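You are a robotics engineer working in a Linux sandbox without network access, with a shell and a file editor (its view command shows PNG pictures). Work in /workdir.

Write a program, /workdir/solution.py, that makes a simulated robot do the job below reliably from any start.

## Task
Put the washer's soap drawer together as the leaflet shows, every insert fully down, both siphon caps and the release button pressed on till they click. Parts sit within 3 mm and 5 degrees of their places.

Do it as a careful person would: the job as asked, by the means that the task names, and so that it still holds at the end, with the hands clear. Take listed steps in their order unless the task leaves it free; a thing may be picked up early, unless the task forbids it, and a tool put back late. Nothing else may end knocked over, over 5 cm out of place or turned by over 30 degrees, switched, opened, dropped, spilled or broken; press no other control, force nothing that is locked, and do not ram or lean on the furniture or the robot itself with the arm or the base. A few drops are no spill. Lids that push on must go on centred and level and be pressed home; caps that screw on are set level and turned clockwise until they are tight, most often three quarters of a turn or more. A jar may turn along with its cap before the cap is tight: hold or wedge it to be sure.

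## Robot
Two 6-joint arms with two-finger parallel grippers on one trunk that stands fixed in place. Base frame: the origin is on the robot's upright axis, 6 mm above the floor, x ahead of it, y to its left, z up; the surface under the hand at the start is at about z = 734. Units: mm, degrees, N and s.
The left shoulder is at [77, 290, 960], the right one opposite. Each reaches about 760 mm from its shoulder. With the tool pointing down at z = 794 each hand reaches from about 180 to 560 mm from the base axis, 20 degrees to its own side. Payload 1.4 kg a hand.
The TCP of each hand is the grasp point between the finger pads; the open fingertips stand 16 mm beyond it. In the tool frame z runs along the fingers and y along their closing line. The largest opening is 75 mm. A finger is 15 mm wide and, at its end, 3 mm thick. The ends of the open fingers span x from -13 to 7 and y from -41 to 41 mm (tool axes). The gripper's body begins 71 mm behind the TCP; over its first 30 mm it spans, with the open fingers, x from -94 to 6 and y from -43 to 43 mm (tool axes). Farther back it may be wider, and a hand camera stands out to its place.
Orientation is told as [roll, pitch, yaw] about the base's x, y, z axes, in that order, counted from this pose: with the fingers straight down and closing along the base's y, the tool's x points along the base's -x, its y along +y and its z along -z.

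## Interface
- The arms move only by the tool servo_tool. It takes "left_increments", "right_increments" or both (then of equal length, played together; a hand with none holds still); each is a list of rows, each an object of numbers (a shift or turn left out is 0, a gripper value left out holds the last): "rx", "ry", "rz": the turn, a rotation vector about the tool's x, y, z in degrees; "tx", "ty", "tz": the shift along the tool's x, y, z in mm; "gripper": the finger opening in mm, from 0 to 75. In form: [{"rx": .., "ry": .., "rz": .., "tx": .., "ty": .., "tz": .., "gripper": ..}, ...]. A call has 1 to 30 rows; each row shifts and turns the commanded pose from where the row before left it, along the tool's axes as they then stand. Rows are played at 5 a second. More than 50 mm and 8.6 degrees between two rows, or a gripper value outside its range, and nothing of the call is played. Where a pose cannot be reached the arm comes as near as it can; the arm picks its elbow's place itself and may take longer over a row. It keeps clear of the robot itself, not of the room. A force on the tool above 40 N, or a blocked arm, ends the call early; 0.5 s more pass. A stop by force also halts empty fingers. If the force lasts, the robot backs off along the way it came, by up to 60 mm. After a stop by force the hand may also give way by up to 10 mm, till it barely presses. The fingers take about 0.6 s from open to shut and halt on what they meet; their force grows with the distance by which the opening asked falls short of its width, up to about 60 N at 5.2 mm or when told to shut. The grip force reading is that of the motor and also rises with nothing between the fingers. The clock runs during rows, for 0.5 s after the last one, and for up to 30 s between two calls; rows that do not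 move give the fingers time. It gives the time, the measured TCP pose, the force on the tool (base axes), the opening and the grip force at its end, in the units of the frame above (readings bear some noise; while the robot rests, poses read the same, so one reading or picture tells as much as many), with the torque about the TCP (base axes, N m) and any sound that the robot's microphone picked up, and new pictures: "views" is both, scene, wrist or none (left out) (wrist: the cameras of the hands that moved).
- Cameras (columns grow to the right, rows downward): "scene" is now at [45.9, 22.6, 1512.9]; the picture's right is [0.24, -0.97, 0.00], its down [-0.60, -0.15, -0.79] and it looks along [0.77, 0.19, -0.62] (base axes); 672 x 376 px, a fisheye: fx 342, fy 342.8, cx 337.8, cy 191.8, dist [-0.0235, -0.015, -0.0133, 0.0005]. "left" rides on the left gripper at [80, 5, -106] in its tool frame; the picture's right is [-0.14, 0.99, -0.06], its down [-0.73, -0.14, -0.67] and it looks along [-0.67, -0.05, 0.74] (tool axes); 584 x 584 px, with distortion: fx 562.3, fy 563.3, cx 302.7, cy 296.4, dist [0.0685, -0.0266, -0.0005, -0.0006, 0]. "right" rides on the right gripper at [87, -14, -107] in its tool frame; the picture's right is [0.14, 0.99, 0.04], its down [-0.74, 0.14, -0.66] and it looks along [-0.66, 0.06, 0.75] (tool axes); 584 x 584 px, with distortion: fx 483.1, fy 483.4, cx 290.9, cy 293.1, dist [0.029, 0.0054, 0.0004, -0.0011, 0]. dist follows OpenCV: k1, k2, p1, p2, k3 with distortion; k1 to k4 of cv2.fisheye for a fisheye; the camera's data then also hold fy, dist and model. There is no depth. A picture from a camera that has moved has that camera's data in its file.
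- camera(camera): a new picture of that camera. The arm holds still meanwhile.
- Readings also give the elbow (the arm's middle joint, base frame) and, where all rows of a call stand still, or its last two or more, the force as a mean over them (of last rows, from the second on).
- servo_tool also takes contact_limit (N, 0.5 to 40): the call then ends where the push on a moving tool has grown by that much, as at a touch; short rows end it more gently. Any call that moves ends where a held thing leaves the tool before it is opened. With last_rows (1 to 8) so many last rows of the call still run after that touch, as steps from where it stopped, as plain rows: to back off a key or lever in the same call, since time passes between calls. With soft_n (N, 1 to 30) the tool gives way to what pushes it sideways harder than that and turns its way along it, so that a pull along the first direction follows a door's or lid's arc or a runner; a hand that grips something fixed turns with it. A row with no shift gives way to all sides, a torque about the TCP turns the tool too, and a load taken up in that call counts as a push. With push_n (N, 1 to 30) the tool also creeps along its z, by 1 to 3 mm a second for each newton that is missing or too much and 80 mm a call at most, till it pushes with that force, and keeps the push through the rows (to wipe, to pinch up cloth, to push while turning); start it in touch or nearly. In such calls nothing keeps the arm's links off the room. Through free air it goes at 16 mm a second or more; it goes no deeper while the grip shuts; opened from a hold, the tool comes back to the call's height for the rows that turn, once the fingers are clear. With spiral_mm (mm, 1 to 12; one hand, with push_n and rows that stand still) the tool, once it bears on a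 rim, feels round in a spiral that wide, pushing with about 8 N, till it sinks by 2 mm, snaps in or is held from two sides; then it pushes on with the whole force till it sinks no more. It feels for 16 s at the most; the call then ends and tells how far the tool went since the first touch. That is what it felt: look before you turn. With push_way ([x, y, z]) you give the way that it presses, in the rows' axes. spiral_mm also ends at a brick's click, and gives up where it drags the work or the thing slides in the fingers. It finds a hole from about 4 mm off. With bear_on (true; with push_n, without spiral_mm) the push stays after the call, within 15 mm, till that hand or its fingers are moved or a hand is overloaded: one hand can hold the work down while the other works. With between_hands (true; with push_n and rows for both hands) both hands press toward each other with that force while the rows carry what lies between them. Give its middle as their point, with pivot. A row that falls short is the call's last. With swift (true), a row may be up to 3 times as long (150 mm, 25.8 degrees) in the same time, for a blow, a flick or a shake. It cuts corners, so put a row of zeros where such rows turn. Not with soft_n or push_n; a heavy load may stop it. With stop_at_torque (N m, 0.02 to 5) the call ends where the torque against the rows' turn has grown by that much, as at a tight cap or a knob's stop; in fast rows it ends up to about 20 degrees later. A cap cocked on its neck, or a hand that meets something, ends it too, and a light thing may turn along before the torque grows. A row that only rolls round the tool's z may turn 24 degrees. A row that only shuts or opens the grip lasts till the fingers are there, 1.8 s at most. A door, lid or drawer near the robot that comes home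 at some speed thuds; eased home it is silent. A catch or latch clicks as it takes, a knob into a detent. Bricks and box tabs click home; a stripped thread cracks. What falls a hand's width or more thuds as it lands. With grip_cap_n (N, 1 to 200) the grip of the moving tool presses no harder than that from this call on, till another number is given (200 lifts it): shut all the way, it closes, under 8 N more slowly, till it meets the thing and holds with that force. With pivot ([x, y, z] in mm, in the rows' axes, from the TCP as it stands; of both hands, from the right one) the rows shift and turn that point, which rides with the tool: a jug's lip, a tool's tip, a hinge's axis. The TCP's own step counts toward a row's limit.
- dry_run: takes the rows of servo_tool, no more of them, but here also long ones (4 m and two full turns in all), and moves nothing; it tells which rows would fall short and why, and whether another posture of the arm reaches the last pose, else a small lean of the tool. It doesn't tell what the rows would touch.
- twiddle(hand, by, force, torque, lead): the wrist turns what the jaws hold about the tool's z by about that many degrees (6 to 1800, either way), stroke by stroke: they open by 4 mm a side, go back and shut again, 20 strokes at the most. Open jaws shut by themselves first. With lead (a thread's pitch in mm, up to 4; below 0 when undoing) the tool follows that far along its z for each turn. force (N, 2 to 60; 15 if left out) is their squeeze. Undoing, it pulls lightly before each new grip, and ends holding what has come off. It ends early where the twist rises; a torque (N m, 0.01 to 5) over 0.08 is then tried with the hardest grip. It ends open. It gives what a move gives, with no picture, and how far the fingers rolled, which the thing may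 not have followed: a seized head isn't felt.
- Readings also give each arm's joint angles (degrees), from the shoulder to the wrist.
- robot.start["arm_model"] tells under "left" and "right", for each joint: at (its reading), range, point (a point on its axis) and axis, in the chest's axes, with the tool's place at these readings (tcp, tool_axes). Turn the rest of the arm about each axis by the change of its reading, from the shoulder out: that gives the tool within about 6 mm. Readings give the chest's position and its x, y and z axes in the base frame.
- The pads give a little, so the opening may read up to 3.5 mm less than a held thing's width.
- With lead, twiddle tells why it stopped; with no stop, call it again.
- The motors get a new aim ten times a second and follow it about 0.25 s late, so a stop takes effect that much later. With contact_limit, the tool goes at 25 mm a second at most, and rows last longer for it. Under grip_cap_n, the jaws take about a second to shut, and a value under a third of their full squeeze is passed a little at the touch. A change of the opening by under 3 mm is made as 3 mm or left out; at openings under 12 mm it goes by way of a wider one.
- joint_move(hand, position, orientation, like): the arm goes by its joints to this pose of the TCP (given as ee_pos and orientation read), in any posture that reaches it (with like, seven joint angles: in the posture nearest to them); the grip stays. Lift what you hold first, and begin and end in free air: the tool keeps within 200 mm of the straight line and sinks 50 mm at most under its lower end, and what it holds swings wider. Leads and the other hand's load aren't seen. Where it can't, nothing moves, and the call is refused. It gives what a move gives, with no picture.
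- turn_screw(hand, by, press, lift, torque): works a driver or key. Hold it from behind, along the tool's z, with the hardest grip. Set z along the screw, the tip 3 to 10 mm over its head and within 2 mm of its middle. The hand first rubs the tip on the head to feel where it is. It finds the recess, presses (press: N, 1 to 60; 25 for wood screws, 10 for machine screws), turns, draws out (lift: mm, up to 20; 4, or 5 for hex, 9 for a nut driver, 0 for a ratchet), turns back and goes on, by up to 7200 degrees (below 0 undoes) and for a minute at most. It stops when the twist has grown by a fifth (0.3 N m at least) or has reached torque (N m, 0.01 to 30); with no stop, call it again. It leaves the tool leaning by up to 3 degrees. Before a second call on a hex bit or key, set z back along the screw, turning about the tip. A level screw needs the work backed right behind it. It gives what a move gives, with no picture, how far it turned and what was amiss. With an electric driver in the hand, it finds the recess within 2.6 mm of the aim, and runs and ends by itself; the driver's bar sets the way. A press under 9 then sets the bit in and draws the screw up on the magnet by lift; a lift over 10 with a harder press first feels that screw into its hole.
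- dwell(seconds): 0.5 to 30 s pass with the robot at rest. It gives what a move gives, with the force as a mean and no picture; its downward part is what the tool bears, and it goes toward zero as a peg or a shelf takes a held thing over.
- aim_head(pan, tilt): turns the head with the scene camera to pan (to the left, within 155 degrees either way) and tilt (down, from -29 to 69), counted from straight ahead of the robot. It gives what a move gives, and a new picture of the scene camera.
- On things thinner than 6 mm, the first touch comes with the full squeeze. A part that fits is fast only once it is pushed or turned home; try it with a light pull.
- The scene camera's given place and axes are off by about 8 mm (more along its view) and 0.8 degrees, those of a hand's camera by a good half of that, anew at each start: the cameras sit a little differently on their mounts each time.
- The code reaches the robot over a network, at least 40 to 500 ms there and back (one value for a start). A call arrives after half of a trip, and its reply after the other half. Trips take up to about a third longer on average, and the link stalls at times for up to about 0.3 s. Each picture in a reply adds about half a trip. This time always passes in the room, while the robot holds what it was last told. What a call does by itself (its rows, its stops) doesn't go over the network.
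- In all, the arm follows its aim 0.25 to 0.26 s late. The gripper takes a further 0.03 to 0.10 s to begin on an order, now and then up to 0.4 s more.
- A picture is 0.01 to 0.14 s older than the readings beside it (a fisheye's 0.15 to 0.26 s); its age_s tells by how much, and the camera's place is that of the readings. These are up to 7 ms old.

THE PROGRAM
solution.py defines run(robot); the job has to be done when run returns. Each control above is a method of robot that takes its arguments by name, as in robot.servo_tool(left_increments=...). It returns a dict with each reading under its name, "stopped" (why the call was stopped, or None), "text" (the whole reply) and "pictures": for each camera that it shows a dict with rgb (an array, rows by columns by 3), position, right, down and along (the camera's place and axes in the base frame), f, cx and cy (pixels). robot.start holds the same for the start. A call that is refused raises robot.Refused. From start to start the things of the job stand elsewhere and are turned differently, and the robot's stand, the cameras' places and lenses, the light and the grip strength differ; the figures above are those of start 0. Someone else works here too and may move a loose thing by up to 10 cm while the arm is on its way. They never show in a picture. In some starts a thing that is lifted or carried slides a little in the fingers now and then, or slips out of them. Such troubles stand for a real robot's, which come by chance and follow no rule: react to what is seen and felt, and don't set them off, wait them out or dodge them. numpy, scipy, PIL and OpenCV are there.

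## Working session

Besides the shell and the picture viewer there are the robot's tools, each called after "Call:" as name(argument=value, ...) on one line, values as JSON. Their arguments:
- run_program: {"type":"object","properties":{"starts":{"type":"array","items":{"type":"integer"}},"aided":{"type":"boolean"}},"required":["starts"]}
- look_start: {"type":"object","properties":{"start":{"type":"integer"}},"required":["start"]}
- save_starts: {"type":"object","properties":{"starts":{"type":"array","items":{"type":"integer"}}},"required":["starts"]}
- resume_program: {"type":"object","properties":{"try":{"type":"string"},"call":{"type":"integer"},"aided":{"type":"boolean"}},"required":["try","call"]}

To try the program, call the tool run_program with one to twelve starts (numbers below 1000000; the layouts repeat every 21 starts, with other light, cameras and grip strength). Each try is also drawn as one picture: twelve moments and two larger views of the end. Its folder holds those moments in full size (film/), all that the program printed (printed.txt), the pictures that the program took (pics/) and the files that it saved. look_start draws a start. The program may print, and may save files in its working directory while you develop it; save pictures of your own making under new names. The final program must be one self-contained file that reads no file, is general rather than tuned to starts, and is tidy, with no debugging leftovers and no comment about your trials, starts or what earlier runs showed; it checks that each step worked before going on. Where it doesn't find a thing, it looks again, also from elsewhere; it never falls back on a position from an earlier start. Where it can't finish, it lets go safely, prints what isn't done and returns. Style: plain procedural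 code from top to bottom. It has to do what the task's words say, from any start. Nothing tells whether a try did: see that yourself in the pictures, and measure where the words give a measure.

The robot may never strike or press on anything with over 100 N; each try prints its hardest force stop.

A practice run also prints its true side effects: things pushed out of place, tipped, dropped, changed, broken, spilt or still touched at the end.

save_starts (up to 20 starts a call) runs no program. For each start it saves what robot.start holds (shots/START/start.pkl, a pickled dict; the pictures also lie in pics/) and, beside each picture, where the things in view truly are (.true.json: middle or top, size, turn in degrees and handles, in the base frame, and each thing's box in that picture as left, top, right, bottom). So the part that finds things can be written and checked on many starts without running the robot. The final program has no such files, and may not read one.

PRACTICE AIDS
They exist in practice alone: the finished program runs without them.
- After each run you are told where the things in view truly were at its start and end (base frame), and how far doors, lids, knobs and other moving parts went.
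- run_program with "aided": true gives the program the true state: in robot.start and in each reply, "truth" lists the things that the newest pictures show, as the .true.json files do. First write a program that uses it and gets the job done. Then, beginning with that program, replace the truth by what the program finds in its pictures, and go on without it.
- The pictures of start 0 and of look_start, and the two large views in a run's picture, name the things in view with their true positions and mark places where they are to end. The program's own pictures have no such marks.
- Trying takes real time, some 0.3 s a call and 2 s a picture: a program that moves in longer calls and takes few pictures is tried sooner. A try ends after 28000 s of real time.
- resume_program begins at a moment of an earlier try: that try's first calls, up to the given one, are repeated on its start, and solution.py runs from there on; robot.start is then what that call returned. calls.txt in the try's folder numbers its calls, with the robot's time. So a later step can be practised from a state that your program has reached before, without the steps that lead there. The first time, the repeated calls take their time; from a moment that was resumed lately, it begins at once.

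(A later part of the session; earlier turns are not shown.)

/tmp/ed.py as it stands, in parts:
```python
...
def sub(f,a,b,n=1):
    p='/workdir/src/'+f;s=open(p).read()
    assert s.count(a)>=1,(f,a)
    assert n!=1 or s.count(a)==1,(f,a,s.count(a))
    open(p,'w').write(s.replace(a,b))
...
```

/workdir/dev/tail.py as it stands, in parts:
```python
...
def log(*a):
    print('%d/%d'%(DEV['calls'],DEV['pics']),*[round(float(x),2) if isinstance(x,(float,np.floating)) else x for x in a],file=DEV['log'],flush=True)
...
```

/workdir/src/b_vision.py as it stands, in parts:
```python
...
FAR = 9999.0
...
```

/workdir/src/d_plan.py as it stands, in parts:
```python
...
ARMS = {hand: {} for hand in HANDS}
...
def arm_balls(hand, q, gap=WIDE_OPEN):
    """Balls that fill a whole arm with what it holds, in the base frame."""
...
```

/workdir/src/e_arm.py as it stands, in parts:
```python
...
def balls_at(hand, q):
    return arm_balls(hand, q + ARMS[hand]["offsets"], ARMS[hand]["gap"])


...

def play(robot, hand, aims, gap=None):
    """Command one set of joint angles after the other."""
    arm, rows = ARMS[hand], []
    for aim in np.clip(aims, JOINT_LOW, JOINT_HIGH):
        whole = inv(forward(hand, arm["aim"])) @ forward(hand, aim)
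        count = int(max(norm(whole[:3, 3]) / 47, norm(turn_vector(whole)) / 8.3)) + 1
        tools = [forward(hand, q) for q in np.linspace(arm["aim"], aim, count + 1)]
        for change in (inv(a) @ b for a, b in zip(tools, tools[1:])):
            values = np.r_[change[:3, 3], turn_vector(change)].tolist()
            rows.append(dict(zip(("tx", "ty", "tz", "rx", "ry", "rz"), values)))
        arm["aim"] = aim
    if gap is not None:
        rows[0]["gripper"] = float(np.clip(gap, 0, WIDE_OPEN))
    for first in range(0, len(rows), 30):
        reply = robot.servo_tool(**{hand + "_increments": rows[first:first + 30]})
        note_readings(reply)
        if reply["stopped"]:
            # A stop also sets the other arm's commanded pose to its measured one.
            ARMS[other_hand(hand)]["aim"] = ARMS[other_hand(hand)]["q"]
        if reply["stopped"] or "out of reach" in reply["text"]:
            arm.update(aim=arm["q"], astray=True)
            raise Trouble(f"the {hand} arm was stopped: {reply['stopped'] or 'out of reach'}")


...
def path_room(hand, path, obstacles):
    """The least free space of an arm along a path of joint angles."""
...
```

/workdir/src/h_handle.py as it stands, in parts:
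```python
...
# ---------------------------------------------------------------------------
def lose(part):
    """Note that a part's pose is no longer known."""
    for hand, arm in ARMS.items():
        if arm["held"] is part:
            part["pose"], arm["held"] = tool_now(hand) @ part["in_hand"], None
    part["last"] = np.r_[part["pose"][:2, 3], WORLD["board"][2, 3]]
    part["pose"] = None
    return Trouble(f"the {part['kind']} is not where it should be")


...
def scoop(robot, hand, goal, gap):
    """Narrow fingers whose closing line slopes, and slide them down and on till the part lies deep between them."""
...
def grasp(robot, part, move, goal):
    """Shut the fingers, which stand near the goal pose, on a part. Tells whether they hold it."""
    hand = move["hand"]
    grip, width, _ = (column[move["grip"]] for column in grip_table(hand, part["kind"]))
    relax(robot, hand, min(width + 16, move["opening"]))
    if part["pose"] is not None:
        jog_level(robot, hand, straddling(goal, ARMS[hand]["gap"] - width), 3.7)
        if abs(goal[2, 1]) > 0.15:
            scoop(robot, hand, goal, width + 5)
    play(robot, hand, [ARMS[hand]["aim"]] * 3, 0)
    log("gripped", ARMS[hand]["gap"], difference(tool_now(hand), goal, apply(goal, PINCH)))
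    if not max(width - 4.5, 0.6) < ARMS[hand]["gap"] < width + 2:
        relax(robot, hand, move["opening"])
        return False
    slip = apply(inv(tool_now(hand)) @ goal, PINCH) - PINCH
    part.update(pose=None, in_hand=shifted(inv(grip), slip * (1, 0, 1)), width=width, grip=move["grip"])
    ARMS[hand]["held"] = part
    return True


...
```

```bash
cd /workdir && cat src/d_plan.py; cat /tmp/t7.py
```

```text
# ---------------------------------------------------------------------------
# Planning: the room that an arm needs, and which grips lead to a part's place
# ---------------------------------------------------------------------------
PINCH = np.array([0.5, 0.0, 9.5])
FINGERTIP = 16.0
WIDE_OPEN = 75.0
OVER_DRAWER = 64.0
STAND_OFF = pose(-60 * Z)
SPARES = (26, 18, 12, 8)
FINGER_BALLS = np.array([(x, r, z, r) for z, r, row in (
    (14, 2, (4.5, -0.5, -5.5)), (8, 2.7, (4, -3.5, -11)), (1, 3.3, (3, -4, -11, -18)), (-7, 4.2, (2, -7, -15, -23)),
    (-17, 6, (0, -10, -20, -30)), (-29, 8.5, (-2, -14, -26, -38)), (-45, 12, (-6, -26, -48)),
    (-58, 13, (-7, -32, -60, -82))) for x in row])
HAND_BALLS = np.array([(x, y, -82, 17) for x in (-10, -44, -78) for y in (-31, 0, 31)]
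                      + [(-44, 0, -118, 33), (-44, 0, -166, 48), (20, 0, -115, 12), (50, 0, -115, 12)])
TRUNK = make_shape([(-150, 160, -520, 520, 0, 860), (-150, 110, -380, 380, 0, 1010)], spacing=300)
HANDY_SPOTS = ((330, 0), (340, -140), (340, 140), (380, -300), (380, 300))
GRIP_ANGLES = np.arange(0, 360, 5)
REGRIP_COST = {"cap": 3, "button": 3, "grille": 3, "strainer": 3, "panel": 6, "divider": 10, "gate": 10}

ARMS = {hand: {} for hand in HANDS}
WORLD = {"parts": [], "views": [], "sightings": [], "tints": {}, "sounds": []}


def hand_balls(hand, gap):
    """Balls (x, y, z, radius) that fill a hand, in its tool frame, the fingertips first."""
    fingers = FINGER_BALLS + (0, gap / 2, 0, 0)
    both = np.stack([fingers, fingers * (1, -1, 1, 1)], 1).reshape(-1, 4)
    return np.vstack([both, HAND_BALLS, np.r_[apply(ARMS[hand]["mount"], (0, 0, -8)), 21]])


def placed_balls(tools, balls):
    centres = balls[..., :3] @ np.swapaxes(tools[..., :3, :3], -1, -2) + tools[..., None, :3, 3]
    return np.concatenate([centres, np.broadcast_to(balls[..., 3:], centres.shape[:-1] + (1,))], -1)


def arm_balls(hand, q, gap=WIDE_OPEN):
    """Balls that fill a whole arm with what it holds, in the base frame."""
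    heading = turn(Z * q[0])
    shoulder = ARM_BASE[hand] + heading @ (20, 0, 0)
    elbow = shoulder + heading @ turn(Y * q[1]) @ (0, 0, 264)
    wrist = elbow + heading @ turn(Y * (q[1] + q[2] - 90)) @ (245, 0, 60)
    balls = hand_balls(hand, gap)
    held = ARMS[hand].get("held")
    if held:
        points = KINDS[held["kind"]]["shape"]["points"]
        points = apply(held["in_hand"], points[::len(points) // 40 + 1])
        balls = np.vstack([balls, np.c_[points, np.ones(len(points))]])
    return np.vstack([placed_balls(forward(hand, q), balls), np.c_[np.linspace(wrist, elbow, 6), np.full(6, 48)]])


def box_distance(boxes, points):
    distance = FAR
    for box in boxes:
        beyond = np.maximum(box[::2] - points, points - box[1::2])
        distance = np.minimum(distance, norm(np.maximum(beyond, 0), axis=-1) + np.minimum(beyond.max(-1), 0))
    return distance


def clearances(balls, obstacles):
    """The free space round each ball, counted up to 40 mm. Obstacles are pairs of shape and pose."""
    free = np.full(balls.shape[:-1], 40.0)
    for shape, place in obstacles:
        boxes = np.vstack([shape["boxes"]] + [(x - r, x + r, y - r, y + r, a, b) for x, y, r, a, b in shape["rounds"]])
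        corners = apply(place, shape["points"])
        reach = balls[..., 3:] + 40
        near = ((balls[..., :3] + reach > corners.min(0)) & (balls[..., :3] - reach < corners.max(0))).all(-1)
        distance = box_distance(boxes, apply(inv(place), balls[near][:, :3])) - balls[near][:, 3]
        free[near] = np.minimum(free[near], distance)
    return free


def ball_gap(some, others):
    return (norm(some[:, None, :3] - others[:, :3], axis=-1) - some[:, None, 3] - others[:, 3]).min()


def others_than(part):
    return [other for other in WORLD["parts"] if other is not part and other["pose"] is not None]


def shapes_besides(part=None):
    return [(KINDS[other["kind"]]["shape"], other["pose"]) for other in others_than(part)]


def things_besides(part):
    return [(DRAWER, WORLD["drawer"]), (FIXTURES, WORLD["board"])] + shapes_besides(part)


def screens_for(part):
    """What may hide a part."""
    return things_besides(part) + [(BOARD, WORLD["board"])]


def obstacles_besides(part=None):
    """All that stands about, except the given part, what the hands hold and the foot of the leaflet's stand."""
    return things_besides(part) + [(LEAFLET, WORLD["leaflet"] @ pose(30 * Z)), (TRUNK, np.eye(4))]


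def ground_height(points):
    local = apply(inv(WORLD["board"]), points)[..., :2]
    on_board = ((local > BOARD_BOX[0:4:2]) & (local < BOARD_BOX[1:4:2])).all(-1)
    in_drawer = (np.abs(apply(inv(WORLD["drawer"]), points)[..., :2]) < DRAWER_BOXES[0][1:4:2]).all(-1)
    return WORLD["board"][2, 3] - BOARD_THICKNESS * ~on_board + DRAWER_BOXES[0][5] * in_drawer


def resting(shape, point, rotation):
    """The pose of a shape that rests on the ground with its middle over the point."""
    points = shape["points"] @ rotation.T
    position = point - (points.min(0) + points.max(0)) / 2
    position[2] = ground_height(point) - points[:, 2].min()
    return pose(position, rotation)


def posture_cost(hand, tools):
    """How awkward tool poses are for an arm; infinite where it cannot take them."""
    q = np.nan_to_num(inverse(hand, tools), nan=999.0)
    room = np.minimum(q - ARMS[hand]["offsets"] - JOINT_LOW, JOINT_HIGH - q + ARMS[hand]["offsets"]).min(-1)
    bend = np.minimum(q[..., 2], q[..., 2] - ARMS[hand]["offsets"][2])
    centres = [WRIST_IN_TOOL, (-44, 0, -82), PINCH, ARMS[hand]["mount"][:3, 3]]
    wary = placed_balls(tools, np.c_[centres, (85, 90, 20, 48)])
    to_trunk = box_distance(TRUNK["boxes"], wary[..., :3]) - wary[..., 3]
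    cost = ((np.maximum(12 - room, 0) / 6) ** 2 + (np.maximum(60 - bend, 0) / 14) ** 2 + (q[..., 4] / 60) ** 2
            + (np.maximum(q[..., 2] - 125, 0) / 15) ** 2 + np.maximum(50 - to_trunk[..., 2], 0) / 5)
    off_trunk = (to_trunk > 0).all(-1) & (wary[..., 0, 0] > 240)
    return np.where((room > 3) & (bend > 32) & (q[..., 2] < 138) & off_trunk, cost, np.inf)


def grip_table(hand, kind):
    """All grips of a kind of part: tool poses in the part's frame, their widths and their costs."""
    tables = KINDS[kind].setdefault("tables", {})
    if hand not in tables:
        tools, widths, costs = [], [], []
        for point, closing, width, reluctance in KINDS[kind]["grips"]:
            for y in (closing, -closing):
                for angle in GRIP_ANGLES:
                    z = turn(y * angle) @ (X if closing[2] else -Z)
                    tools.append(pose(point, np.array([np.cross(y, z), y, z]).T) @ pose(-PINCH))
                    widths.append(width)
                    costs.append(reluctance)
        balls = placed_balls(np.array(tools), np.array([hand_balls(hand, width + 3) for width in widths]))
        shapes = [KINDS[kind]["shape"], *KINDS[kind].get("keep off", ())]
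        free = clearances(balls, [(shape, np.eye(4)) for shape in shapes]).min(-1)
        tables[hand] = np.array(tools), np.array(widths, float), np.where(free > 1, costs, np.inf)
    return tables[hand]


def straddling(tools, spare):
    """Where tools stand while their fingers are so much wider than the part. If the closing line slopes, the lower
    finger goes no deeper than it will be when shut, and stands back so that it rolls nothing away under the upper."""
    across, result = unit(tools[..., :3, 1] * (1, 1, 0)), tools.copy()
    result[..., :3, 3] += spare / 2 * np.abs(tools[..., 2:3, 1]) * Z - 13 * tools[..., 2:3, 1] * across
    return result


def room_cost(hand, tools, gaps, obstacles):
    """How cramped tool poses are; infinite where the hand would touch something. Fingertips may touch the ground.
    A thin plate outside the drawer falls at the least touch, so it gets a wide berth."""
    shapes = {gap: hand_balls(hand, gap) for gap in set(gaps)}
    balls = placed_balls(tools, np.array([shapes[gap] for gap in gaps]))
    above = clearances(balls, [(GROUND, WORLD["board"])]) + 8 * (np.arange(balls.shape[1]) < 20)
    free = np.minimum(clearances(balls, obstacles), above).min(-1)
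    plates = [(shape, place) for shape, place in obstacles
              if (shape is DIVIDER or shape is GATE) and norm((place - WORLD["drawer"])[:3, 3]) > 2 * LANE]
    berth = clearances(balls, plates).min(-1)
    cost = (np.maximum(8 - free, 0) / 3) ** 2 + np.maximum(25 - free, 0) / 50 + (np.maximum(22 - berth, 0) / 7) ** 2
    return np.where(free > 1.5, cost, np.inf)


def grip_costs(hand, kind, places, obstacles, height, spare, tilt_weight):
    """Costs (places by grips) of holding a part at these places, coming from so high above
    with the fingers so much wider than the part."""
    (grips, widths, own_costs), costs = grip_table(hand, kind), []
    for batch in batches(places, 16):
        tools = batch[:, None] @ grips
        tilt, slope = np.degrees(np.arccos(np.clip(-tools[..., 2, 2], -1, 1))), np.abs(tools[..., 2, 1])
        cost = own_costs + tilt_weight * (tilt / 30) ** 2 + 200 / spare * slope ** 2 + 60 * slope ** 4
        cost[(tilt > 62) | (slope > 0.68)] = np.inf
        for above in (0, height):
            live = np.isfinite(cost)
            cost[live] += 0.5 * posture_cost(hand, pose(Z * above) @ tools[live])
        live = np.isfinite(cost)
        if live.any():
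            gaps = np.minimum(np.broadcast_to(widths, cost.shape)[live] + spare, WIDE_OPEN)
            cost[live] += room_cost(hand, straddling(tools[live], spare), gaps, obstacles)
        costs.append(cost)
    return np.vstack(costs)


def stops_for(part, rests):
    """Level places with room round them for setting a part down: for each, all poses that look the same."""
    kind = KINDS[part["kind"]]
    corner = np.array([180.0, -520.0, 0.0])
    grid = corner + 10 * np.moveaxis(np.indices((50, 105, 1)), 0, -1)[:, :, 0]
    grid[..., 2] = heights = ground_height(grid)
    balls = np.stack([np.concatenate([grid + height * Z, np.full((50, 105, 1), 20)], -1) for height in (8, 35, 60)])
    step = ndimage.maximum_filter(heights, 3) > ndimage.minimum_filter(heights, 3)
    room = np.minimum(clearances(balls, obstacles_besides(part)).min(0) + 20,
                      25 * ndimage.distance_transform_edt(~step))
    about_middle = kind["shape"]["points"] - kind["shape"]["middle"]
    middles, stops = grid[10:40, 10:95].reshape(-1, 3), []
    for rest in rests:
        standing = abs(rest[2, 2]) > 0.9
        for yaw in ALL_TURNS[:24 // len(kind["alike"])] if standing else ALL_TURNS:
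            rotation = yaw[:3, :3] @ rest
            footprint = np.unique(np.round(about_middle @ rotation[:2].T / 10), axis=0)
            cells = np.round((middles - corner)[:, None, :2] / 10 + footprint).astype(int)
            free = room[cells[..., 0], cells[..., 1]].min(1)
            merit = 3 * free - 1000 * (free < 20)
            for index in {np.argmax(merit - norm(middles[:, :2] - spot, axis=1)) for spot in HANDY_SPOTS}:
                stops.append(resting(kind["shape"], middles[index], rotation)
                             @ np.array(kind["alike"] if standing or len(kind["alike"]) < 3 else HALF_TURNS))
    return stops


def levelled(kind, place):
    """A round part's pose, spun about its axis till its y is level."""
    if kind not in ROUND_KINDS:
        return place
    return place @ pose(rotation=turn(Z * np.degrees(np.arctan2(place[2, 1], place[2, 0]))))


def plan_taking(part):
    """Poses in which a part may be thought to lie, and the costs (hands by spares by poses by grips) of taking it so.
    Shutting fingers bring a part into line, so one that rolls may be taken askew and one that is far off leaning."""
    kind, place, widths = part["kind"], levelled(part["kind"], part["pose"]), grip_table("left", part["kind"])[1]
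    pivot, spins, starts, costs = apply(place, KINDS[kind]["shape"]["middle"]), KINDS[kind]["alike"], [], []
    if kind in ROUND_KINDS and abs(place[2, 2]) < 0.3:
        spins, skews = FINE_TURNS, [(angle * Z, abs(angle) / 3.5) for angle in (0, -14, 14, -28, 28)]
    else:
        pivot, skews = apply(place, KINDS[kind]["grips"][0][0]), [(-angle * Y, angle) for angle in (0, 7, 14)]
    for skew, reluctance in skews:
        if all(reluctance + 2 < some.min() for some in costs):
            starts.append(nudged(place, np.r_[0, 0, 0, skew], pivot) @ spins)
            costs.append(np.array([[grip_costs(hand, kind, starts[-1], obstacles_besides(part), 30, spare, 0.3)
                                    + reluctance + (14 / max(spare - reluctance, 1)) ** 2 - 0.29
                                    for spare in SPARES] for hand in HANDS]))
    costs = np.concatenate(costs, 2)
    for hand, grip in part.get("bad grips", ()):
        costs[HANDS.index(hand), :, :, widths == widths[grip]] += 0.7
    return np.vstack(starts), costs


def plan_regrips(part, onward, targets, aside):
    """Lower the costs (hands by grips) of going on with a part where setting it down and taking it anew is cheaper,
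    and note those places in the targets. A part that is only put aside is done with when it is far from here."""
    kind, grips = part["kind"], grip_table("left", part["kind"])[0]
    stops = stops_for(part, KINDS[kind]["rests"] if kind in ROUND_KINDS else [UPRIGHT])
    places, stop_of = np.vstack(stops), np.repeat(np.arange(len(stops)), [len(stop) for stop in stops])
    picking = np.array([grip_costs(hand, kind, places, obstacles_besides(part), 30, 20, 0.3) for hand in HANDS])
    # A stout part rights itself when it is let go leaning a little.
    leans = np.arange(-2, 3) if kind in (*ROUND_KINDS, "strainer") else np.zeros(1, int)
    by_angle = np.arange(len(grips)).reshape(-1, len(GRIP_ANGLES))
    neighbours = np.array([np.roll(by_angle, -lean, -1).ravel() for lean in leans])
    putting = np.array([picking[..., some] + 0.25 * lean ** 2 for lean, some in zip(leans, neighbours)])
    for _ in range(1 if aside else 4):
        from_stop = np.where([aside and norm((stop[0] - part["pose"])[:2, 3]) > 150 for stop in stops], 0.0, np.inf)
        np.minimum.at(from_stop, stop_of, (picking + onward[:, None]).min((0, 2)))
        by_stop = putting.min(0) + from_stop[stop_of][:, None] + REGRIP_COST[kind]
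        for h, g in np.argwhere(by_stop.min(1) < onward - 1e-6):
            best = by_stop[h, :, g].argmin()
            leaning = grips[neighbours[putting[:, h, best, g].argmin(), g]]
            onward[h, g], targets[h, g] = by_stop[h, best, g], places[best] @ leaning @ inv(grips[g])


def plan_hand_over(kind, taking, onward):
    """The cheapest way to pass a part from hand to hand in the air, for the costs (hands by grips) of taking it
    and of going on with it: that cost, the first hand's index, both grips and the part's pose."""
    grips, widths, _ = grip_table("left", kind)
    meetings = np.array([pose((400, 0, WORLD["board"][2, 3] + 190), rotation) @ pose(-KINDS[kind]["shape"]["middle"])
                         for rotation in Rotation.random(1500, 0).as_matrix()])
    best = np.inf, 0, 0, 0, None
    for h, hands in enumerate((HANDS, HANDS[::-1])):
        choices = [], []
        for hand, costs, ways in zip(hands, (taking[h], onward[1 - h]), choices):
            some = np.arange(0, len(costs), 3) + costs.reshape(-1, 3).argmin(1)
            for g in some[np.argsort(costs[some])[:30]]:
                tools = meetings @ grips[g]
                cost = costs[g] + (posture_cost(hand, tools) + posture_cost(hand, tools @ STAND_OFF)) / 2
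                ways.append((g, np.where(tools[:, 2, 2] < 0, cost, np.inf),
                             placed_balls(grips[g], hand_balls(hand, min(widths[g] + 20, WIDE_OPEN)))))
        for first, first_cost, first_balls in choices[0]:
            for second, second_cost, second_balls in choices[1]:
                fingers = ball_gap(first_balls, second_balls)
                bodies = ball_gap(first_balls[first_balls[:, 3] > 10], second_balls[second_balls[:, 3] > 10])
                cost = first_cost + second_cost + (max(20 - fingers, 0) / 6) ** 2 + (max(70 - bodies, 0) / 15) ** 2
                if cost.min() < best[0] and fingers > 5:
                    best = cost.min(), h, first, second, meetings[cost.argmin()]
    return best


def plan_move(part, step):
    """The first move on the cheapest way of a part to its seat (without a step: out of the way): the hand, the grip,
    the fingers' opening, the part's pose for that grip and where it goes, or the move of the hand that it is passed to.
    None if there is no way."""
    kind, obstacles = part["kind"], obstacles_besides(part)
    alike, grips, widths = np.array(KINDS[kind]["alike"]), *grip_table("left", kind)[:2]
    starts, taking = plan_taking(part)
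    if not np.isfinite(taking).any():
        return None
    direct, targets = np.full((2, len(grips)), np.inf), np.zeros((2, len(grips), 4, 4))
    if step:
        seats, rise = WORLD["drawer"] @ pose(step["seat"]) @ alike, OVER_DRAWER - step["seat"][2]
        seating = np.array([grip_costs(hand, kind, pose(4 * Z) @ seats, obstacles, rise, 7, 1.5) for hand in HANDS])
        tips_below = (placed_balls(grips, FINGER_BALLS) @ (0, 0, 1, -1)).min(-1) < 0
        direct, targets = np.where(tips_below, np.inf, seating.min(1)), seats[seating.argmin(1)]
    least, onward = taking.min((1, 2)), direct.copy()
    if (least + direct).min() > REGRIP_COST[kind] + 1:
        plan_regrips(part, onward, targets, not step)

    def move(h, g, start, spare):
        return {"hand": HANDS[h], "grip": g, "opening": min(widths[g] + spare, WIDE_OPEN), "start": start,
                "target": targets[h, g], "final": onward[h, g] == direct[h, g]}

    cost, (h, g), passed_on = (least + onward).min(), np.unravel_index((least + onward).argmin(), least.shape), None
    if cost > 2 * MAKESHIFT and kind not in ROUND_KINDS:
        passing = plan_hand_over(kind, least, onward)
        if passing[0] < cost + MAKESHIFT:
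            cost, h, g = passing[:3]
            passed_on = move(1 - h, *passing[3:], SPARES[0])
    spare, start = np.unravel_index(taking[h, :, :, g].argmin(), taking.shape[1:3])
    log("  plan cost", cost)
    return dict(move(h, g, starts[start], SPARES[spare]), passed_on=passed_on) if np.isfinite(cost) else None


exec(open('/workdir/dev/load.py').read())
def show(run,state,i0,h,kind):
    st=sorted(glob.glob(run+'/state_*.pkl'));load(run,[i for i,s in enumerate(st) if s.endswith('%04d.pkl'%state)][0]);R=pickle.load(open(run+'/replies.pkl','rb'))
    d=[p for p in WORLD['parts'] if p['kind']==kind][0];O=[(KINDS[kind]['shape'],d['pose'])];print(kind,d['pose'][:3,3],WORLD['board'][2,3])
    note_readings(R[i0+2][3]);goal=ARMS[h]['q'];note_readings(R[i0][3]);print('time',R[i0+2][3]['time_s']-R[i0][3]['time_s'],'goal',goal)
    def play(robot,hand,aims,gap=None):
        if hand!=h: return
        ARMS[h]['gap']=gap or 75
        for q in aims:
            B=balls_at(h,q);c=clearances(B,O);T=true_tool(h,q);print(q,apply(T,PINCH),(T@ARMS[h]['mount'])[:3,3],'%.0f'%c.min(),c.argmin(),len(B))
    globals()['play']=play
    travel(None,h,goal,29)
show('runs/051_start2031',212,212,'left','divider')
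show('runs/051_start2031',116,116,'right','grille')
```

```bash
cd /workdir && python /tmp/t7.py 2>&1 | cut -c1-170 | head -70; grep -n "balls_at\|path_room\|travel(" src/*.py | cut -c1-150
```

```text
divider [470.5 138.3 752.2] 751.8237495637969
time 4.0 goal [-25.4  18.5 130.8 -21.3   7.6   8.1]
[-21.3  30.8  87.3  51.4  -9.7 -53.6] [447.4 171.8 867.7] [433.6 269.8 952. ] 40 0 78
[-21.7  29.4  91.7  44.1  -7.9 -47.4] [453.1 169.4 859.1] [424.  265.8 941.4] 40 0 78
[-22.1  28.1  96.1  36.7  -6.1 -41.1] [458.2 166.7 851.7] [414.1 260.7 929.9] 32 5 78
[-22.5  26.7 100.5  29.4  -4.3 -34.9] [462.6 163.7 845.4] [404.1 254.4 917.9] 23 5 78
[-23.   25.4 105.   22.   -2.4 -28.6] [466.3 160.5 840.3] [394.2 247.  905.4] 16 3 78
[-23.4  24.  109.4  14.7  -0.6 -22.4] [469.3 157.2 836.5] [384.8 238.4 892.8] 9 1 78
[-23.7  22.9 113.    8.6   0.9 -17.2] [471.3 154.5 834.4] [377.5 230.5 882.5] 6 1 78
[-24.1  21.7 116.7   2.5   2.4 -12. ] [472.9 151.7 833.4] [370.7 221.9 872.6] 5 1 78
[-24.5  20.6 120.4  -3.7   3.9  -6.8] [473.9 149.1 833.6] [364.5 212.7 863.4] 6 1 78
[-24.8  19.5 124.   -9.8   5.4  -1.6] [474.3 146.6 834.8] [359.  203.1 855. ] 9 1 78
[-25.2  18.4 127.7 -15.9   6.9   3.6] [474.1 144.3 837.3] [354.  193.  847.8] 13 1 78
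[-25.5  17.2 131.4 -22.    8.4   8.8] [473.3 142.3 841.1] [349.7 182.7 842. ] 18 1 78
[-25.5  17.2 131.4 -22.    8.4   8.8] [473.3 142.3 841.1] [349.7 182.7 842. ] 18 1 78
[-25.5  17.2 131.4 -22.    8.4   8.8] [473.3 142.3 841.1] [349.7 182.7 842. ] 18 1 78
grille [ 693.1 -415.1  750.2] 751.8237495637969
time 9.0 goal [-5.5 69.2 47.4 26.4 -8.3 -8.3]
[  5.8  61.3  37.9  65.2 -21.1 -48.2] [ 609.5 -262.1  861. ] [ 516.4 -183.8  922.8] 40 0 78
[  3.9  62.2  37.9  60.7 -18.8 -41.5] [ 624.  -276.   855.7] [ 523.2 -206.1  915.4] 40 0 78
[  1.9  63.   38.   56.3 -16.6 -34.7] [ 638.4 -291.3  851.2] [ 530.3 -230.   907.5] 40 0 78
[ -0.   63.9  38.   51.8 -14.3 -27.9] [ 652.5 -307.9  847.4] [ 537.8 -255.4  899.3] 40 0 78
[ -1.9  64.7  38.1  47.3 -12.1 -21.1] [ 666.4 -325.7  844.6] [ 545.7 -282.3  891. ] 40 0 78
[ -3.9  65.6  38.1  42.8  -9.8 -14.3] [ 679.8 -344.8  842.6] [ 554.  -310.5  882.7] 40 0 78
[-5.8 66.5 38.2 38.4 -7.6 -7.6] [ 692.7 -365.1  841.6] [ 562.8 -339.9  874.9] 40 0 78
[-5.5 67.7 41.8 34.2 -8.3 -8.3] [ 691.4 -363.3  814.1] [ 562.2 -336.4  848.6] 40 1 78
[-5.5 68.8 44.8 30.  -8.3 -8.3] [ 691.  -363.3  790.7] [ 561.8 -336.4  825.2] 24 1 78
[-5.5 70.  47.8 25.8 -8.3 -8.3] [ 689.2 -363.2  767.5] [ 559.9 -336.3  802. ] 7 1 78
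[-5.5 70.  47.8 25.8 -8.3 -8.3] [ 689.2 -363.2  767.5] [ 559.9 -336.3  802. ] 7 1 78
[-5.5 70.  47.8 25.8 -8.3 -8.3] [ 689.2 -363.2  767.5] [ 559.9 -336.3  802. ] 7 1 78
src/e_arm.py:63:def balls_at(hand, q):
src/e_arm.py:231:def path_room(hand, path, obstacles):
src/e_arm.py:235:    balls = np.vstack([balls_at(hand, q) for q in poses])
src/e_arm.py:236:    other = balls_at(other_hand(hand), ARMS[other_hand(hand)]["q"])
src/e_arm.py:255:def travel(robot, hand, goal, gap=None, yielding=True):
src/e_arm.py:262:    wanted = min(18, path_room(hand, [start] * 2, obstacles)[0] - 3, path_room(hand, [goal] * 2, obstacles)[0] - 3)
src/e_arm.py:265:        ends = [raised(hand, q, max(WORLD["board"][2, 3] + height - (balls_at(hand, q) @ (0, 0, 1, -1)).min(), 0))
src/e_arm.py:269:        room, apart = path_room(hand, path, obstacles)
src/e_arm.py:270:        margin = min(room - wanted, path_room(hand, over, obstacles)[0] - 18, FAR if yielding else apart - 30)
src/e_arm.py:278:        travel(robot, other_hand(hand), parked(other_hand(hand)))
src/e_arm.py:286:    travel(robot, hand, raised(hand, low, height) if high is None and low is not None else high, gap)
src/f_look.py:37:            blocks += [ball[:3] + cube * ball[3] for ball in balls_at(hand, ARMS[hand]["q"]) if ball[3] > 20]
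src/f_look.py:78:    travel(robot, hand, view_joints(hand, target, azimuths, distance, elevation, lowest)[0], WIDE_OPEN)
src/f_look.py:226:        travel(robot, hand, parked(hand))
src/f_look.py:268:        travel(robot, hand, parked(hand))
src/g_find.py:287:    travel(robot, hand, choices[hand][0], WIDE_OPEN)
src/h_handle.py:120:    travel(robot, giver, joints_for(giver, move["start"] @ inv(part["in_hand"])))
src/h_handle.py:121:    travel(robot, taker, joints_for(taker, move["start"] @ grip @ STAND_OFF), move["opening"], False)
src/h_handle.py:139:            travel(robot, giver, parked(giver))
src/i_insert.py:59:    watcher, balls = other_hand(holder), balls_at(holder, ARMS[holder]["q"])
src/i_insert.py:63:        travel(robot, watcher, view_joints(watcher, point - 45 * Z, azimuths, 250, 50, 75, balls)[0], WIDE_OPEN, False)
src/z_run.py:82:                travel(robot, hand, parked(hand))
```

```bash
cd /workdir && cat dev/x_f.py; cat dev/x_a.py; cat build.py; cat dev/bumps.py
```

```text
def run(robot):
    get_bearings(robot);survey(robot);find_parts(robot)
    part=max([p for p in WORLD['parts'] if p['kind']=='cap'],key=lambda p:min(norm(p['pose'][:2,3]-(60,300*s)) for s in(1,-1)));res=[]
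    for i in range(6):
        try:
            if part['pose'] is None: search_for(robot,part)
            if not inspect(robot,part): raise lose(part)
            m=plan_move(part,STEPS[0])
            if not m: res.append('noplan');break
            g=grip_table(m['hand'],'cap');T=m['start']@g[0][m['grip']]
            res.append('w%d o%d sk%.0f sl%.0f el%.0f'%(g[1][m['grip']],m['opening'],angle_between(m['start'][:3,2],part['pose'][:3,2]),np.degrees(np.arcsin(abs(T[2,1]))),np.degrees(np.arcsin(T[2,0]))))
            log("PLAN","first siphon cap","cap",m["hand"],m["final"],False,m["opening"],m["start"][:3,3],res[-1])
            take(robot,part,m);res[-1]+=' OK'
            set_down(robot,m['hand'],m['start'])
        except Trouble as e: log('TROUBLE',e);res.append(str(e)[:22])
    print(res)
ONLY=None
def resume(robot,tag):
    for a in ARMS.values(): a.setdefault('mend',(np.zeros(3),np.zeros(6)))
    names=[s['name'] for s in STEPS]
    for n in ONLY or range(names.index(tag),8): do_step(robot,STEPS[n])
"""build.py [dev/x_name.py | dev | final]"""
import glob,sys,re
mode=sys.argv[1]
src=''.join(open(f).read() for f in sorted(glob.glob('/workdir/src/*.py'))).rstrip()+'\n'
if mode=='final':
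    src=''.join(l for l in src.splitlines(True) if not re.match(r'\s*(log|checkpoint|keep)\(',l))
else:
    src+='\n\n'+(open(mode).read() if mode!='dev' else '')+open('/workdir/dev/tail.py').read()
    if len(sys.argv)>2: src+='\nRESUME=%r\n'%open(sys.argv[2],'rb').read()
compile(src,'solution.py','exec');open('/workdir/solution.py','w').write(src);print(len(src.splitlines()),'lines')
"""bumps.py runs...: parts that truly moved while no hand was at them (aided runs)"""
import pickle,sys,os,re,numpy as np
for run in sys.argv[1:]:
    if not os.path.exists(run+'/replies.pkl') or not os.path.exists(run+'/log.txt'): continue
    R=pickle.load(open(run+'/replies.pkl','rb'));L=[(int(l.split('/')[0]),l.split(None,1)[1].strip()) for l in open(run+'/log.txt') if re.match(r'\d+/\d+ +\S',l)]
    busy={};kind=None;t0=None
    for c,l in L+[(99999,'checkpoint')]:
        if l.startswith('PLAN'): kind=re.search(r'(\w+) (left|right)',l).group(1);t0=None
        if kind and t0 is None and l.startswith('after sync'): t0=c
        if l.startswith('checkpoint') and kind:
            if t0: busy.setdefault(kind,[]).append((t0,c))
            kind=None
    last={}
    for i,r in enumerate(R):
        for t in r[3].get('truth',[]) or []:
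            n=t['name'].split()[-1]
            if n in('cap','drawer','board'): continue
            c=np.r_[t.get('centre',t.get('top')),t.get('yaw',0)]
            if n in last:
                a,d=last[n][0],c-last[n][1];d[3]=(d[3]+180)%360-180
                if np.abs(d[:3]).max()>2.5 and not any(a<e and i+1>s for s,e in busy.get(n,[])):
                    plan=[l for k,l in L if k<=i+1 and l.startswith('PLAN')][-1:]
                    print(run[5:].replace('_start',' '),n,'calls',a,i+1,last[n][1][:3].astype(int),d.astype(int),[l[:11] for k,l in L if k==i+1][:1],plan and re.search(r'(\w+) (left|right)',plan[0]).group(0))
            last[n]=(i+1,c)
```

```bash
cd /workdir && cp -r src /tmp/src_bak18 && cat > /tmp/e1.py <<'EOF'
exec(open('/workdir/dev/ed.py').read())
sub('e_arm.py','''def balls_at(hand, q):
    return arm_balls(hand, q + ARMS[hand]["offsets"], ARMS[hand]["gap"])''','''def balls_at(hand, q, gap=None):
    return arm_balls(hand, q + ARMS[hand]["offsets"], gap or ARMS[hand]["gap"])''')
sub('e_arm.py','''def path_room(hand, path, obstacles):
    """The least free space of an arm along a path of joint angles."""''','''def path_room(hand, path, obstacles, gaps):
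    """The least free space of an arm along a path of joint angles, with the fingers at any of these openings."""''')
sub('e_arm.py','''np.vstack([balls_at(hand, q) for q in poses])''','''np.vstack([balls_at(hand, q, gap) for q in poses for gap in gaps])''')
sub('e_arm.py','''    wanted = min(18, path_room(hand, [start] * 2, obstacles)[0] - 3, path_room(hand, [goal] * 2, obstacles)[0] - 3)
''','''    passing_gaps = np.unique(np.linspace(ARMS[hand]["gap"], gap or ARMS[hand]["gap"], 3))
    wanted = min(18, *(path_room(hand, [q] * 2, obstacles, [gap])[0] - 3 for q in (start, goal)))
''')
sub('e_arm.py','''        room, apart = path_room(hand, path, obstacles)
        margin = min(room - wanted, path_room(hand, over, obstacles)[0] - 18, FAR if yielding else apart - 30)
''','''        room, apart = path_room(hand, path, obstacles, [gap])
        headroom = path_room(hand, over, obstacles, passing_gaps)[0]
        margin = min(room - wanted, headroom - 18, FAR if yielding else apart - 30)
''')
EOF
cat dev/ed.py; python /tmp/e1.py; python /tmp/t7.py 2>&1 | cut -c1-170 | awk '{print $(NF-2)}' | tr '\n' ' '
```

```text
import re
def sub(f,a,b,n=1):
    p='/workdir/src/'+f;s=open(p).read()
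    assert s.count(a)>=1,(f,a)
    assert n!=1 or s.count(a)==1,(f,a,s.count(a))
    open(p,'w').write(s.replace(a,b))
def func(f,name,text):
    p='/workdir/src/'+f;s=open(p).read()
    m=re.search(r'^def '+name+r'\(.*?(?=^\S|\Z)',s,re.S|re.M);assert m,name
    open(p,'w').write(s[:m.start()]+(text.strip('\n')+'\n\n\n' if text.strip() else '')+s[m.end():])
138.3 -21.3 40 40 40 40 40 40 40 40 40 40 40 40 40 23 9 9 9 -415.1 26.4 40 40 40 40 40 40 40 40 24 7 7 7 
```

```bash
cd /workdir && cat src/c_things.py | sed -n 1,101p; cat dev/tail.py
```

```text
# ---------------------------------------------------------------------------
# The drawer and its parts. The drawer's frame has its origin under the middle
# of the body, x towards the button's tab and y towards the lane with the tubes.
# A part's frame lies in the middle of its underside, with the drawer's axes
# when the part is in its place.
# ---------------------------------------------------------------------------
def mirrored(boxes):
    return list(boxes) + [(x0, x1, -y1, -y0, z0, z1) for x0, x1, y0, y1, z0, z1 in boxes]


def rib_pair(x, lane):
    return [(x - 1.5, x + 1.5, *sorted((lane * y, lane * (y + 4))), 3, 44) for y in (1.5, 53)]


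LANE = 29.25
BOARD_THICKNESS = 12.0
DRAWER_BOXES = ([(-110, 110, -60, 60, 0, 3), (-110, -107, -60, 60, 3, 48), (107, 110, -60, 60, 3, 48),
                 (-107, 107, -1.5, 1.5, 3, 48), (-114.1, -110, -20, 20, 0, 48), (-117.1, -114.1, -30, 30, 0, 48),
                 (110, 140, -12, 12, 30, 36), (11.6, 107, 1.5, 5.5, 38, 41.5), (11.6, 107, 53, 57, 38, 41.5)]
                + mirrored([(-107, 107, 57, 60, 3, 48)]) + rib_pair(-3.5, 1) + rib_pair(3.5, 1)
                + rib_pair(-28.5, -1) + rib_pair(-21.5, -1) + rib_pair(60.6, -1))
DRAWER_ROUNDS = [(-58, LANE, 9, 3, 7), (-58, LANE, 4.5, 7, 29), (65, LANE, 9, 3, 7), (65, LANE, 4.5, 7, 29),
                 (128, 0, 4, 36, 45)]
BLOCKS = mirrored([(-90, -50, 60.6, 70.6, 0, 12), (50, 90, 60.6, 70.6, 0, 12), (110.6, 120.6, 25, 50, 0, 12)])
RACKS = [(x, x + 8, y - 30, y + 30, 0, 14) for x in (-230, -218) for y in (-25, 80)]
BOARD_BOX = (-350, 350, -80, 160, -BOARD_THICKNESS, 0)

DRAWER = make_shape(DRAWER_BOXES + BLOCKS, DRAWER_ROUNDS, spacing=2.5)
STATION = make_shape(DRAWER_BOXES + BLOCKS + RACKS + [BOARD_BOX], DRAWER_ROUNDS, spacing=3.5)
FIXTURES = make_shape(BLOCKS + RACKS, spacing=20)
BOARD = make_shape([np.add(BOARD_BOX, (1, -1, 1, -1, 0, -1))], spacing=300)
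GROUND = make_shape([BOARD_BOX, (-900, 900, -600, 600, -300, -BOARD_THICKNESS)], spacing=300)
LEAFLET_LEAN = 25.0
LEAFLET = make_shape([(-210, 210, 0, 3, 0, 297)], spacing=8)
LEAFLET_FOOT = make_shape([(-215, 215, 0, 260, 0, 3)], spacing=50)

CAP = make_shape(rounds=[(0, 0, 8, 0, 28)], rings=[(4.75, 0)], spacing=1.2, bevel=0.25)
BUTTON = make_shape(rounds=[(0, 0, 10, 0, 14)], rings=[(4.0, 0)], spacing=1.2, bevel=0.5)
DIVIDER, GATE = (make_shape([(-1.5, 1.5, -27.25, 27.25, 0, height), (-1.5, 1.5, -12, 12, height, 62)],
                            spacing=1.5, bevel=0.18) for height in (44, 38))
STRAINER = make_shape([(-21.8, 21.8, -27.25, 27.25, 0, 2), (-21.8, -18.8, -27.25, 27.25, 2, 36),
                       (18.8, 21.8, -27.25, 27.25, 2, 36), (-2, 2, -24.25, 24.25, 32, 36), (-2, 2, -12, 12, 36, 62)]
                      + mirrored([(-18.8, 18.8, 24.25, 27.25, 2, 36)]), bevel=0.45)
GRILLE = make_shape([(-16, 16, -6, 6, 5, 23)] + mirrored([(-50.5, 50.5, 19, 27.25, 0, 5)])
                    + [(x0, x1, -19, 19, 0, 5) for x0, x1 in
                       ((-50.5, -44), (-40, -36), (-32, -28), (-24, 24), (28, 32), (36, 40), (44, 50.5))])
PANEL = make_shape([(-14, 0, -75, 75, 0, 66), (0, 7, -35, 35, 48, 53), (-14.1, -14, -45.7, 45.7, 7.1, 29.9)]
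                   + mirrored([(0, 7, 30.8, 35, 0, 48), (4, 7, 22, 30.8, 0, 48)]), bevel=0.75)

HALF_TURNS = [pose(rotation=turn(Z * a)) for a in (0, 180)]
FINE_TURNS = [pose(rotation=turn(Z * a)) for a in range(0, 360, 5)]
ALL_TURNS = FINE_TURNS[::3]
UPRIGHT, ON_SIDE, UPSIDE_DOWN = np.eye(3), turn(Y * 90), turn(Y * 180)
BORE = shift_grid(3, 1), [6.5 * way[:3, 0] for way in ALL_TURNS], Z, 0.75
PULL_FIELD = ([(-14, y, z) for y in (-40, -10, 0, 10, 40) for z in (14, 19, 24)],
              [(-14, y, 35) for y in (-10, 0, 10)] + [(-14, y, z) for y in (-52, 52) for z in (14, 24)], X, 0.86)
MAKESHIFT = 12

# alike: turns that leave the part the same. rests: how it can lie on the table.
# grips: (point, closing direction, width, reluctance) of the ways to take it. keep off: what a finger could catch on.
# mark: what tells its two sides apart: dark points, light points, the way into them, their ratio, the turn-over.
KINDS = {
    "cap": {"shape": CAP, "colour": "blue", "alike": ALL_TURNS, "rests": [ON_SIDE, UPRIGHT, UPSIDE_DOWN],
            "grips": [((0, 0, 19), Y, 16, 0), ((0, 0, 11), Y, 16, 0.6), ((0, 0, 14), Z, 28, 1.5),
                      ((4.5, 0, 14), Z, 28, 5)],
            "mark": (*BORE, pose(28 * Z, UPSIDE_DOWN))},
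    "button": {"shape": BUTTON, "colour": "orange", "alike": ALL_TURNS, "rests": [UPRIGHT, ON_SIDE, UPSIDE_DOWN],
               "grips": [((0, 0, 8.5), Y, 20, 0), ((0, 0, 5.5), Y, 20, 0.3), ((0, 0, 7), Z, 14, 1.5),
                         ((5, 0, 7), Z, 14, 5)],
               "mark": (*BORE, pose(14 * Z, UPSIDE_DOWN))},
    "divider": {"shape": DIVIDER, "colour": "grey", "alike": HALF_TURNS, "rests": [UPRIGHT, ON_SIDE],
                "grips": [((0, 0, 52), X, 3, 0), ((0, 0, 20), Y, 54.5, MAKESHIFT)]},
    "grille": {"shape": GRILLE, "colour": "blue", "alike": HALF_TURNS, "rests": [UPRIGHT, UPSIDE_DOWN],
               "grips": [((0, 0, 16), Y, 12, 0), ((0, 0, 16), X, 32, 1), ((4, 0, 19), Y, 12, 3),
                         ((0, 0, 2.5), Y, 54.5, MAKESHIFT)]},
    "strainer": {"shape": STRAINER, "colour": "yellow", "alike": HALF_TURNS, "rests": [UPRIGHT, ON_SIDE, turn(X * 90)],
                 "grips": [((0, 0, 51), X, 4, 0), ((0, 0, 16), X, 43.6, MAKESHIFT), ((0, 0, 16), Y, 54.5, MAKESHIFT)]},
    "panel": {"shape": PANEL, "colour": "grey", "alike": HALF_TURNS[:1], "rests": [UPRIGHT, ON_SIDE, turn(Y * -90)],
              "grips": ([((-7, y, 63.2), X, 14, abs(y) / 16) for y in (0, 25, -25, 50, -50)]
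                        + [((-7, y, 64.8), X, 14, abs(y) / 16 + 0.2) for y in (0, 25, -25)]
                        + [((-7, y, 33), Z, 66, MAKESHIFT) for y in (40, -40)]),
              "keep off": [make_shape([(0, 7, -35, 35, 48, 54.3)])],
              "mark": (*PULL_FIELD, pose(-14 * X, turn(Z * 180)))},
}
KINDS["gate"] = dict(KINDS["divider"], shape=GATE, colour="green")
ROUND_KINDS = ("cap", "button")

# The leaflet's steps in their order. seat: the part's place in the drawer. mouth: the height at which its underside
# first meets the drawer. It is offered with a tilt over the landing spot, so that its lowest corner enters first,
# and is then pushed towards one guide after the other till it has sunk in so far.
STEPS = [dict(zip(("name", "kind", "seat", "mouth", "tilt", "landing", "guides", "sunk", "snaps"), row)) for row in (
    ("first siphon cap", "cap", (-58, LANE, 7.8), 30.5, (0, 0, 0), (0, 0), [(0, 0)], 4, True),
    ("second siphon cap", "cap", (65, LANE, 7.8), 30.5, (0, 0, 0), (0, 0), [(0, 0)], 4, True),
    ("divider", "divider", (0, LANE, 3.7), 48, (3, 0, 0), (0, 2), [(0, -1.5)], 6, False),
    ("grille", "grille", (56, LANE, 40.2), 48, (3, 1, -0.3), (-1, 2), [(1, -1.5)], 4.5, False),
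    ("liquid gate", "gate", (-25, -LANE, 3.7), 48, (3, 0, 0), (0, 2), [(0, -1.5)], 6, False),
    ("strainer", "strainer", (84.5, -LANE, 3), 48, (3, 3, 0), (-1, 2), [(1.5, -1.5)], 6, False),
    ("release button", "button", (128, 0, 36.5), 45.5, (0, 0, 0), (0, 0), [(0, 0)], 3, True),
    ("front panel", "panel", (-117.5, 0, 0.8), 48, (5, 0, 0.4), (-2.8, -12), [(1.5, -12), (4, 3), (0, 2)], 7, False))]



import pickle,time,faulthandler,traceback,zlib
np.set_printoptions(precision=1,suppress=True,linewidth=200)
RESUME=None;DEV={'calls':0,'pics':0,'t':0,'replies':[],'kept':[],'wait':0}
def log(*a):
    print('%d/%d'%(DEV['calls'],DEV['pics']),*[round(float(x),2) if isinstance(x,(float,np.floating)) else x for x in a],file=DEV['log'],flush=True)
def slim(x):
    if isinstance(x,dict) and 'raw' in x:
        return {k:(('z',zlib.compress(v.tobytes()),v.shape) if k=='range' else v) for k,v in x.items() if k not in('gx','gy','raw','rgb','maps','blur','colours','ballot')}
    if isinstance(x,(list,tuple)): return type(x)(slim(y) for y in x)
    return x
def keep(tag,*a):
    DEV['kept'].append(pickle.loads(pickle.dumps((tag,DEV['calls'])+tuple(slim(x) for x in a))))
def checkpoint(tag):
    log('checkpoint',tag)
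    pickle.dump((tag,ARMS,{k:slim(v) for k,v in WORLD.items()}),open('state_%04d.pkl'%DEV['calls'],'wb'))
_make_view=make_view
def make_view(picture):
    return dict(_make_view(picture),pic=picture.get('pic',0))
class Proxy:
    def __init__(s,r): s.r=r;s.start=r.start;s.Refused=r.Refused
    def __getattr__(s,name):
        def call(**kw):
            faulthandler.dump_traceback_later(400,exit=True,file=DEV['log'])
            if DEV['calls']>3500 or time.time()-DEV["t0"]>7000: raise SystemError('budget')
            t=time.time();DEV['calls']+=1;r=getattr(s.r,name)(**kw);DEV['wait']+=time.time()-t
            for p in r.get('pictures',{}).values(): DEV['pics']+=1;p['pic']=DEV['pics']
            DEV['t']=r.get('time_s',DEV['t'])
            DEV['replies'].append((name,{h:ARMS[h].get('aim') for h in HANDS},[k for k in kw],{k:v for k,v in r.items() if k not in('pictures',)}))
            snd=[l for l in r.get('text','').splitlines() if 'sound' in l.lower() or 'heard' in l.lower()]
            if r.get('stopped') or snd: log('!!',r.get('stopped'),snd)
            return r
        return call
_run=run
def run(robot):
    DEV.update(log=open('log.txt','w'),t0=time.time())
    faulthandler.dump_traceback_later(400,exit=True,file=DEV['log'])
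    try:
        if RESUME:
            tag,a,w=pickle.loads(RESUME);w['views']=[];WORLD.update(w)
            for h in HANDS: ARMS[h].update(a[h])
            resume(Proxy(robot),tag)
        else: _run(Proxy(robot))
    except Exception: print(traceback.format_exc()[-900:])
    finally:
        faulthandler.cancel_dump_traceback_later()
        pickle.dump(DEV['replies'],open('replies.pkl','wb'));pickle.dump(DEV['kept'],open('kept.pkl','wb'))
        print('calls %d pics %d sim %.0f real %.0f wait %.0f mem %d'%(DEV['calls'],DEV['pics'],DEV['t'],time.time()-DEV['t0'],DEV['wait'],__import__('resource').getrusage(0).ru_maxrss/1000))
```

```bash
cd /workdir && cat > /tmp/e2.py <<'EOF'
exec(open('/workdir/dev/ed.py').read())
sub('e_arm.py','def play(robot, hand, aims, gap=None):','def play(robot, hand, aims, gap=None, **options):')
sub('e_arm.py','''rows[first:first + 30]})''','''rows[first:first + 30]}, **options)''')
sub('h_handle.py','''            scoop(robot, hand, goal, width + 5)
    play(robot, hand, [ARMS[hand]["aim"]] * 3, 0)
''','''            scoop(robot, hand, goal, width + 5)
            play(robot, hand, [ARMS[hand]["aim"]] * 8, 0, grip_cap_n=GENTLE_GRIP)
            log("gentle", ARMS[hand]["gap"], DEV["replies"][-1][3][hand + "_finger_force"], DEV["replies"][-1][3]["time_s"] - DEV["replies"][-2][3]["time_s"])
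    play(robot, hand, [ARMS[hand]["aim"]] * 3, 0, grip_cap_n=FULL_GRIP)
    log("full", ARMS[hand]["gap"], DEV["replies"][-1][3][hand + "_finger_force"], DEV["replies"][-1][3]["time_s"] - DEV["replies"][-2][3]["time_s"])
''')
sub('h_handle.py','''def lose(part):''','''GENTLE_GRIP, FULL_GRIP = 4, 200


def lose(part):''')
EOF
python /tmp/e2.py && sed -i 's/range(6)/range(5)/' dev/x_f.py && python build.py dev/x_f.py; ls runs | sed 's/_start.*//' | uniq -c | tr '\n' ' '; grep -l "sloping" runs/*/log.txt | sed 's/runs.//;s/.log.txt//' | tr '\n' ' '
```

```text
2360 lines
      1 002       1 004       1 005       1 006       1 007       1 008       1 009       2 010      12 011       1 012       1 013       1 014       4 015       1 016       4 017       5 018       6 019       1 020       1 021       8 022       6 023       6 024       1 025       6 026       6 027       6 028       6 029      12 030      12 031      12 032      12 034      10 035       6 036       6 037      12 038       1 039      12 040       1 041       6 042      12 043      12 044       9 045       1 046       1 047       1 048       4 049      12 050       2 051 020_start8 021_start4 022_start10 022_start11 023_start14 023_start17 024_start210 024_start214 024_start218 024_start225 026_start228 026_start235 027_start239 027_start248 027_start256 028_start260 028_start272 028_start277 028_start293 030_start1019 030_start1021 030_start1024 030_start1026 031_start2020 031_start2021 031_start2024 031_start2035 031_start2036 032_start2020 032_start2036 032_start3006 032_start3014 032_start3016 034_start2036 034_start4015 034_start4016 034_start4019 035_start6010 035_start6011 035_start6014 035_start6026 035_start6031 035_start6035 035_start6047 035_start6068 035_start6089 036_start6026 036_start6031 036_start6047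 036_start6052 036_start6056 036_start6068 037_start6094 037_start6098 037_start6110 037_start6115 037_start6131 037_start6136 038_start4015 038_start4016 038_start4019 038_start4022 038_start4023 038_start4024 038_start4026 038_start4028 038_start4030 040_start4029 040_start4031 040_start4033 040_start4034 040_start4036 040_start4037 040_start4040 043_start4043 043_start4044 043_start4045 043_start4049 043_start4052 043_start4055 043_start4058 047_start8417 051_start2031 051_start9470 
```

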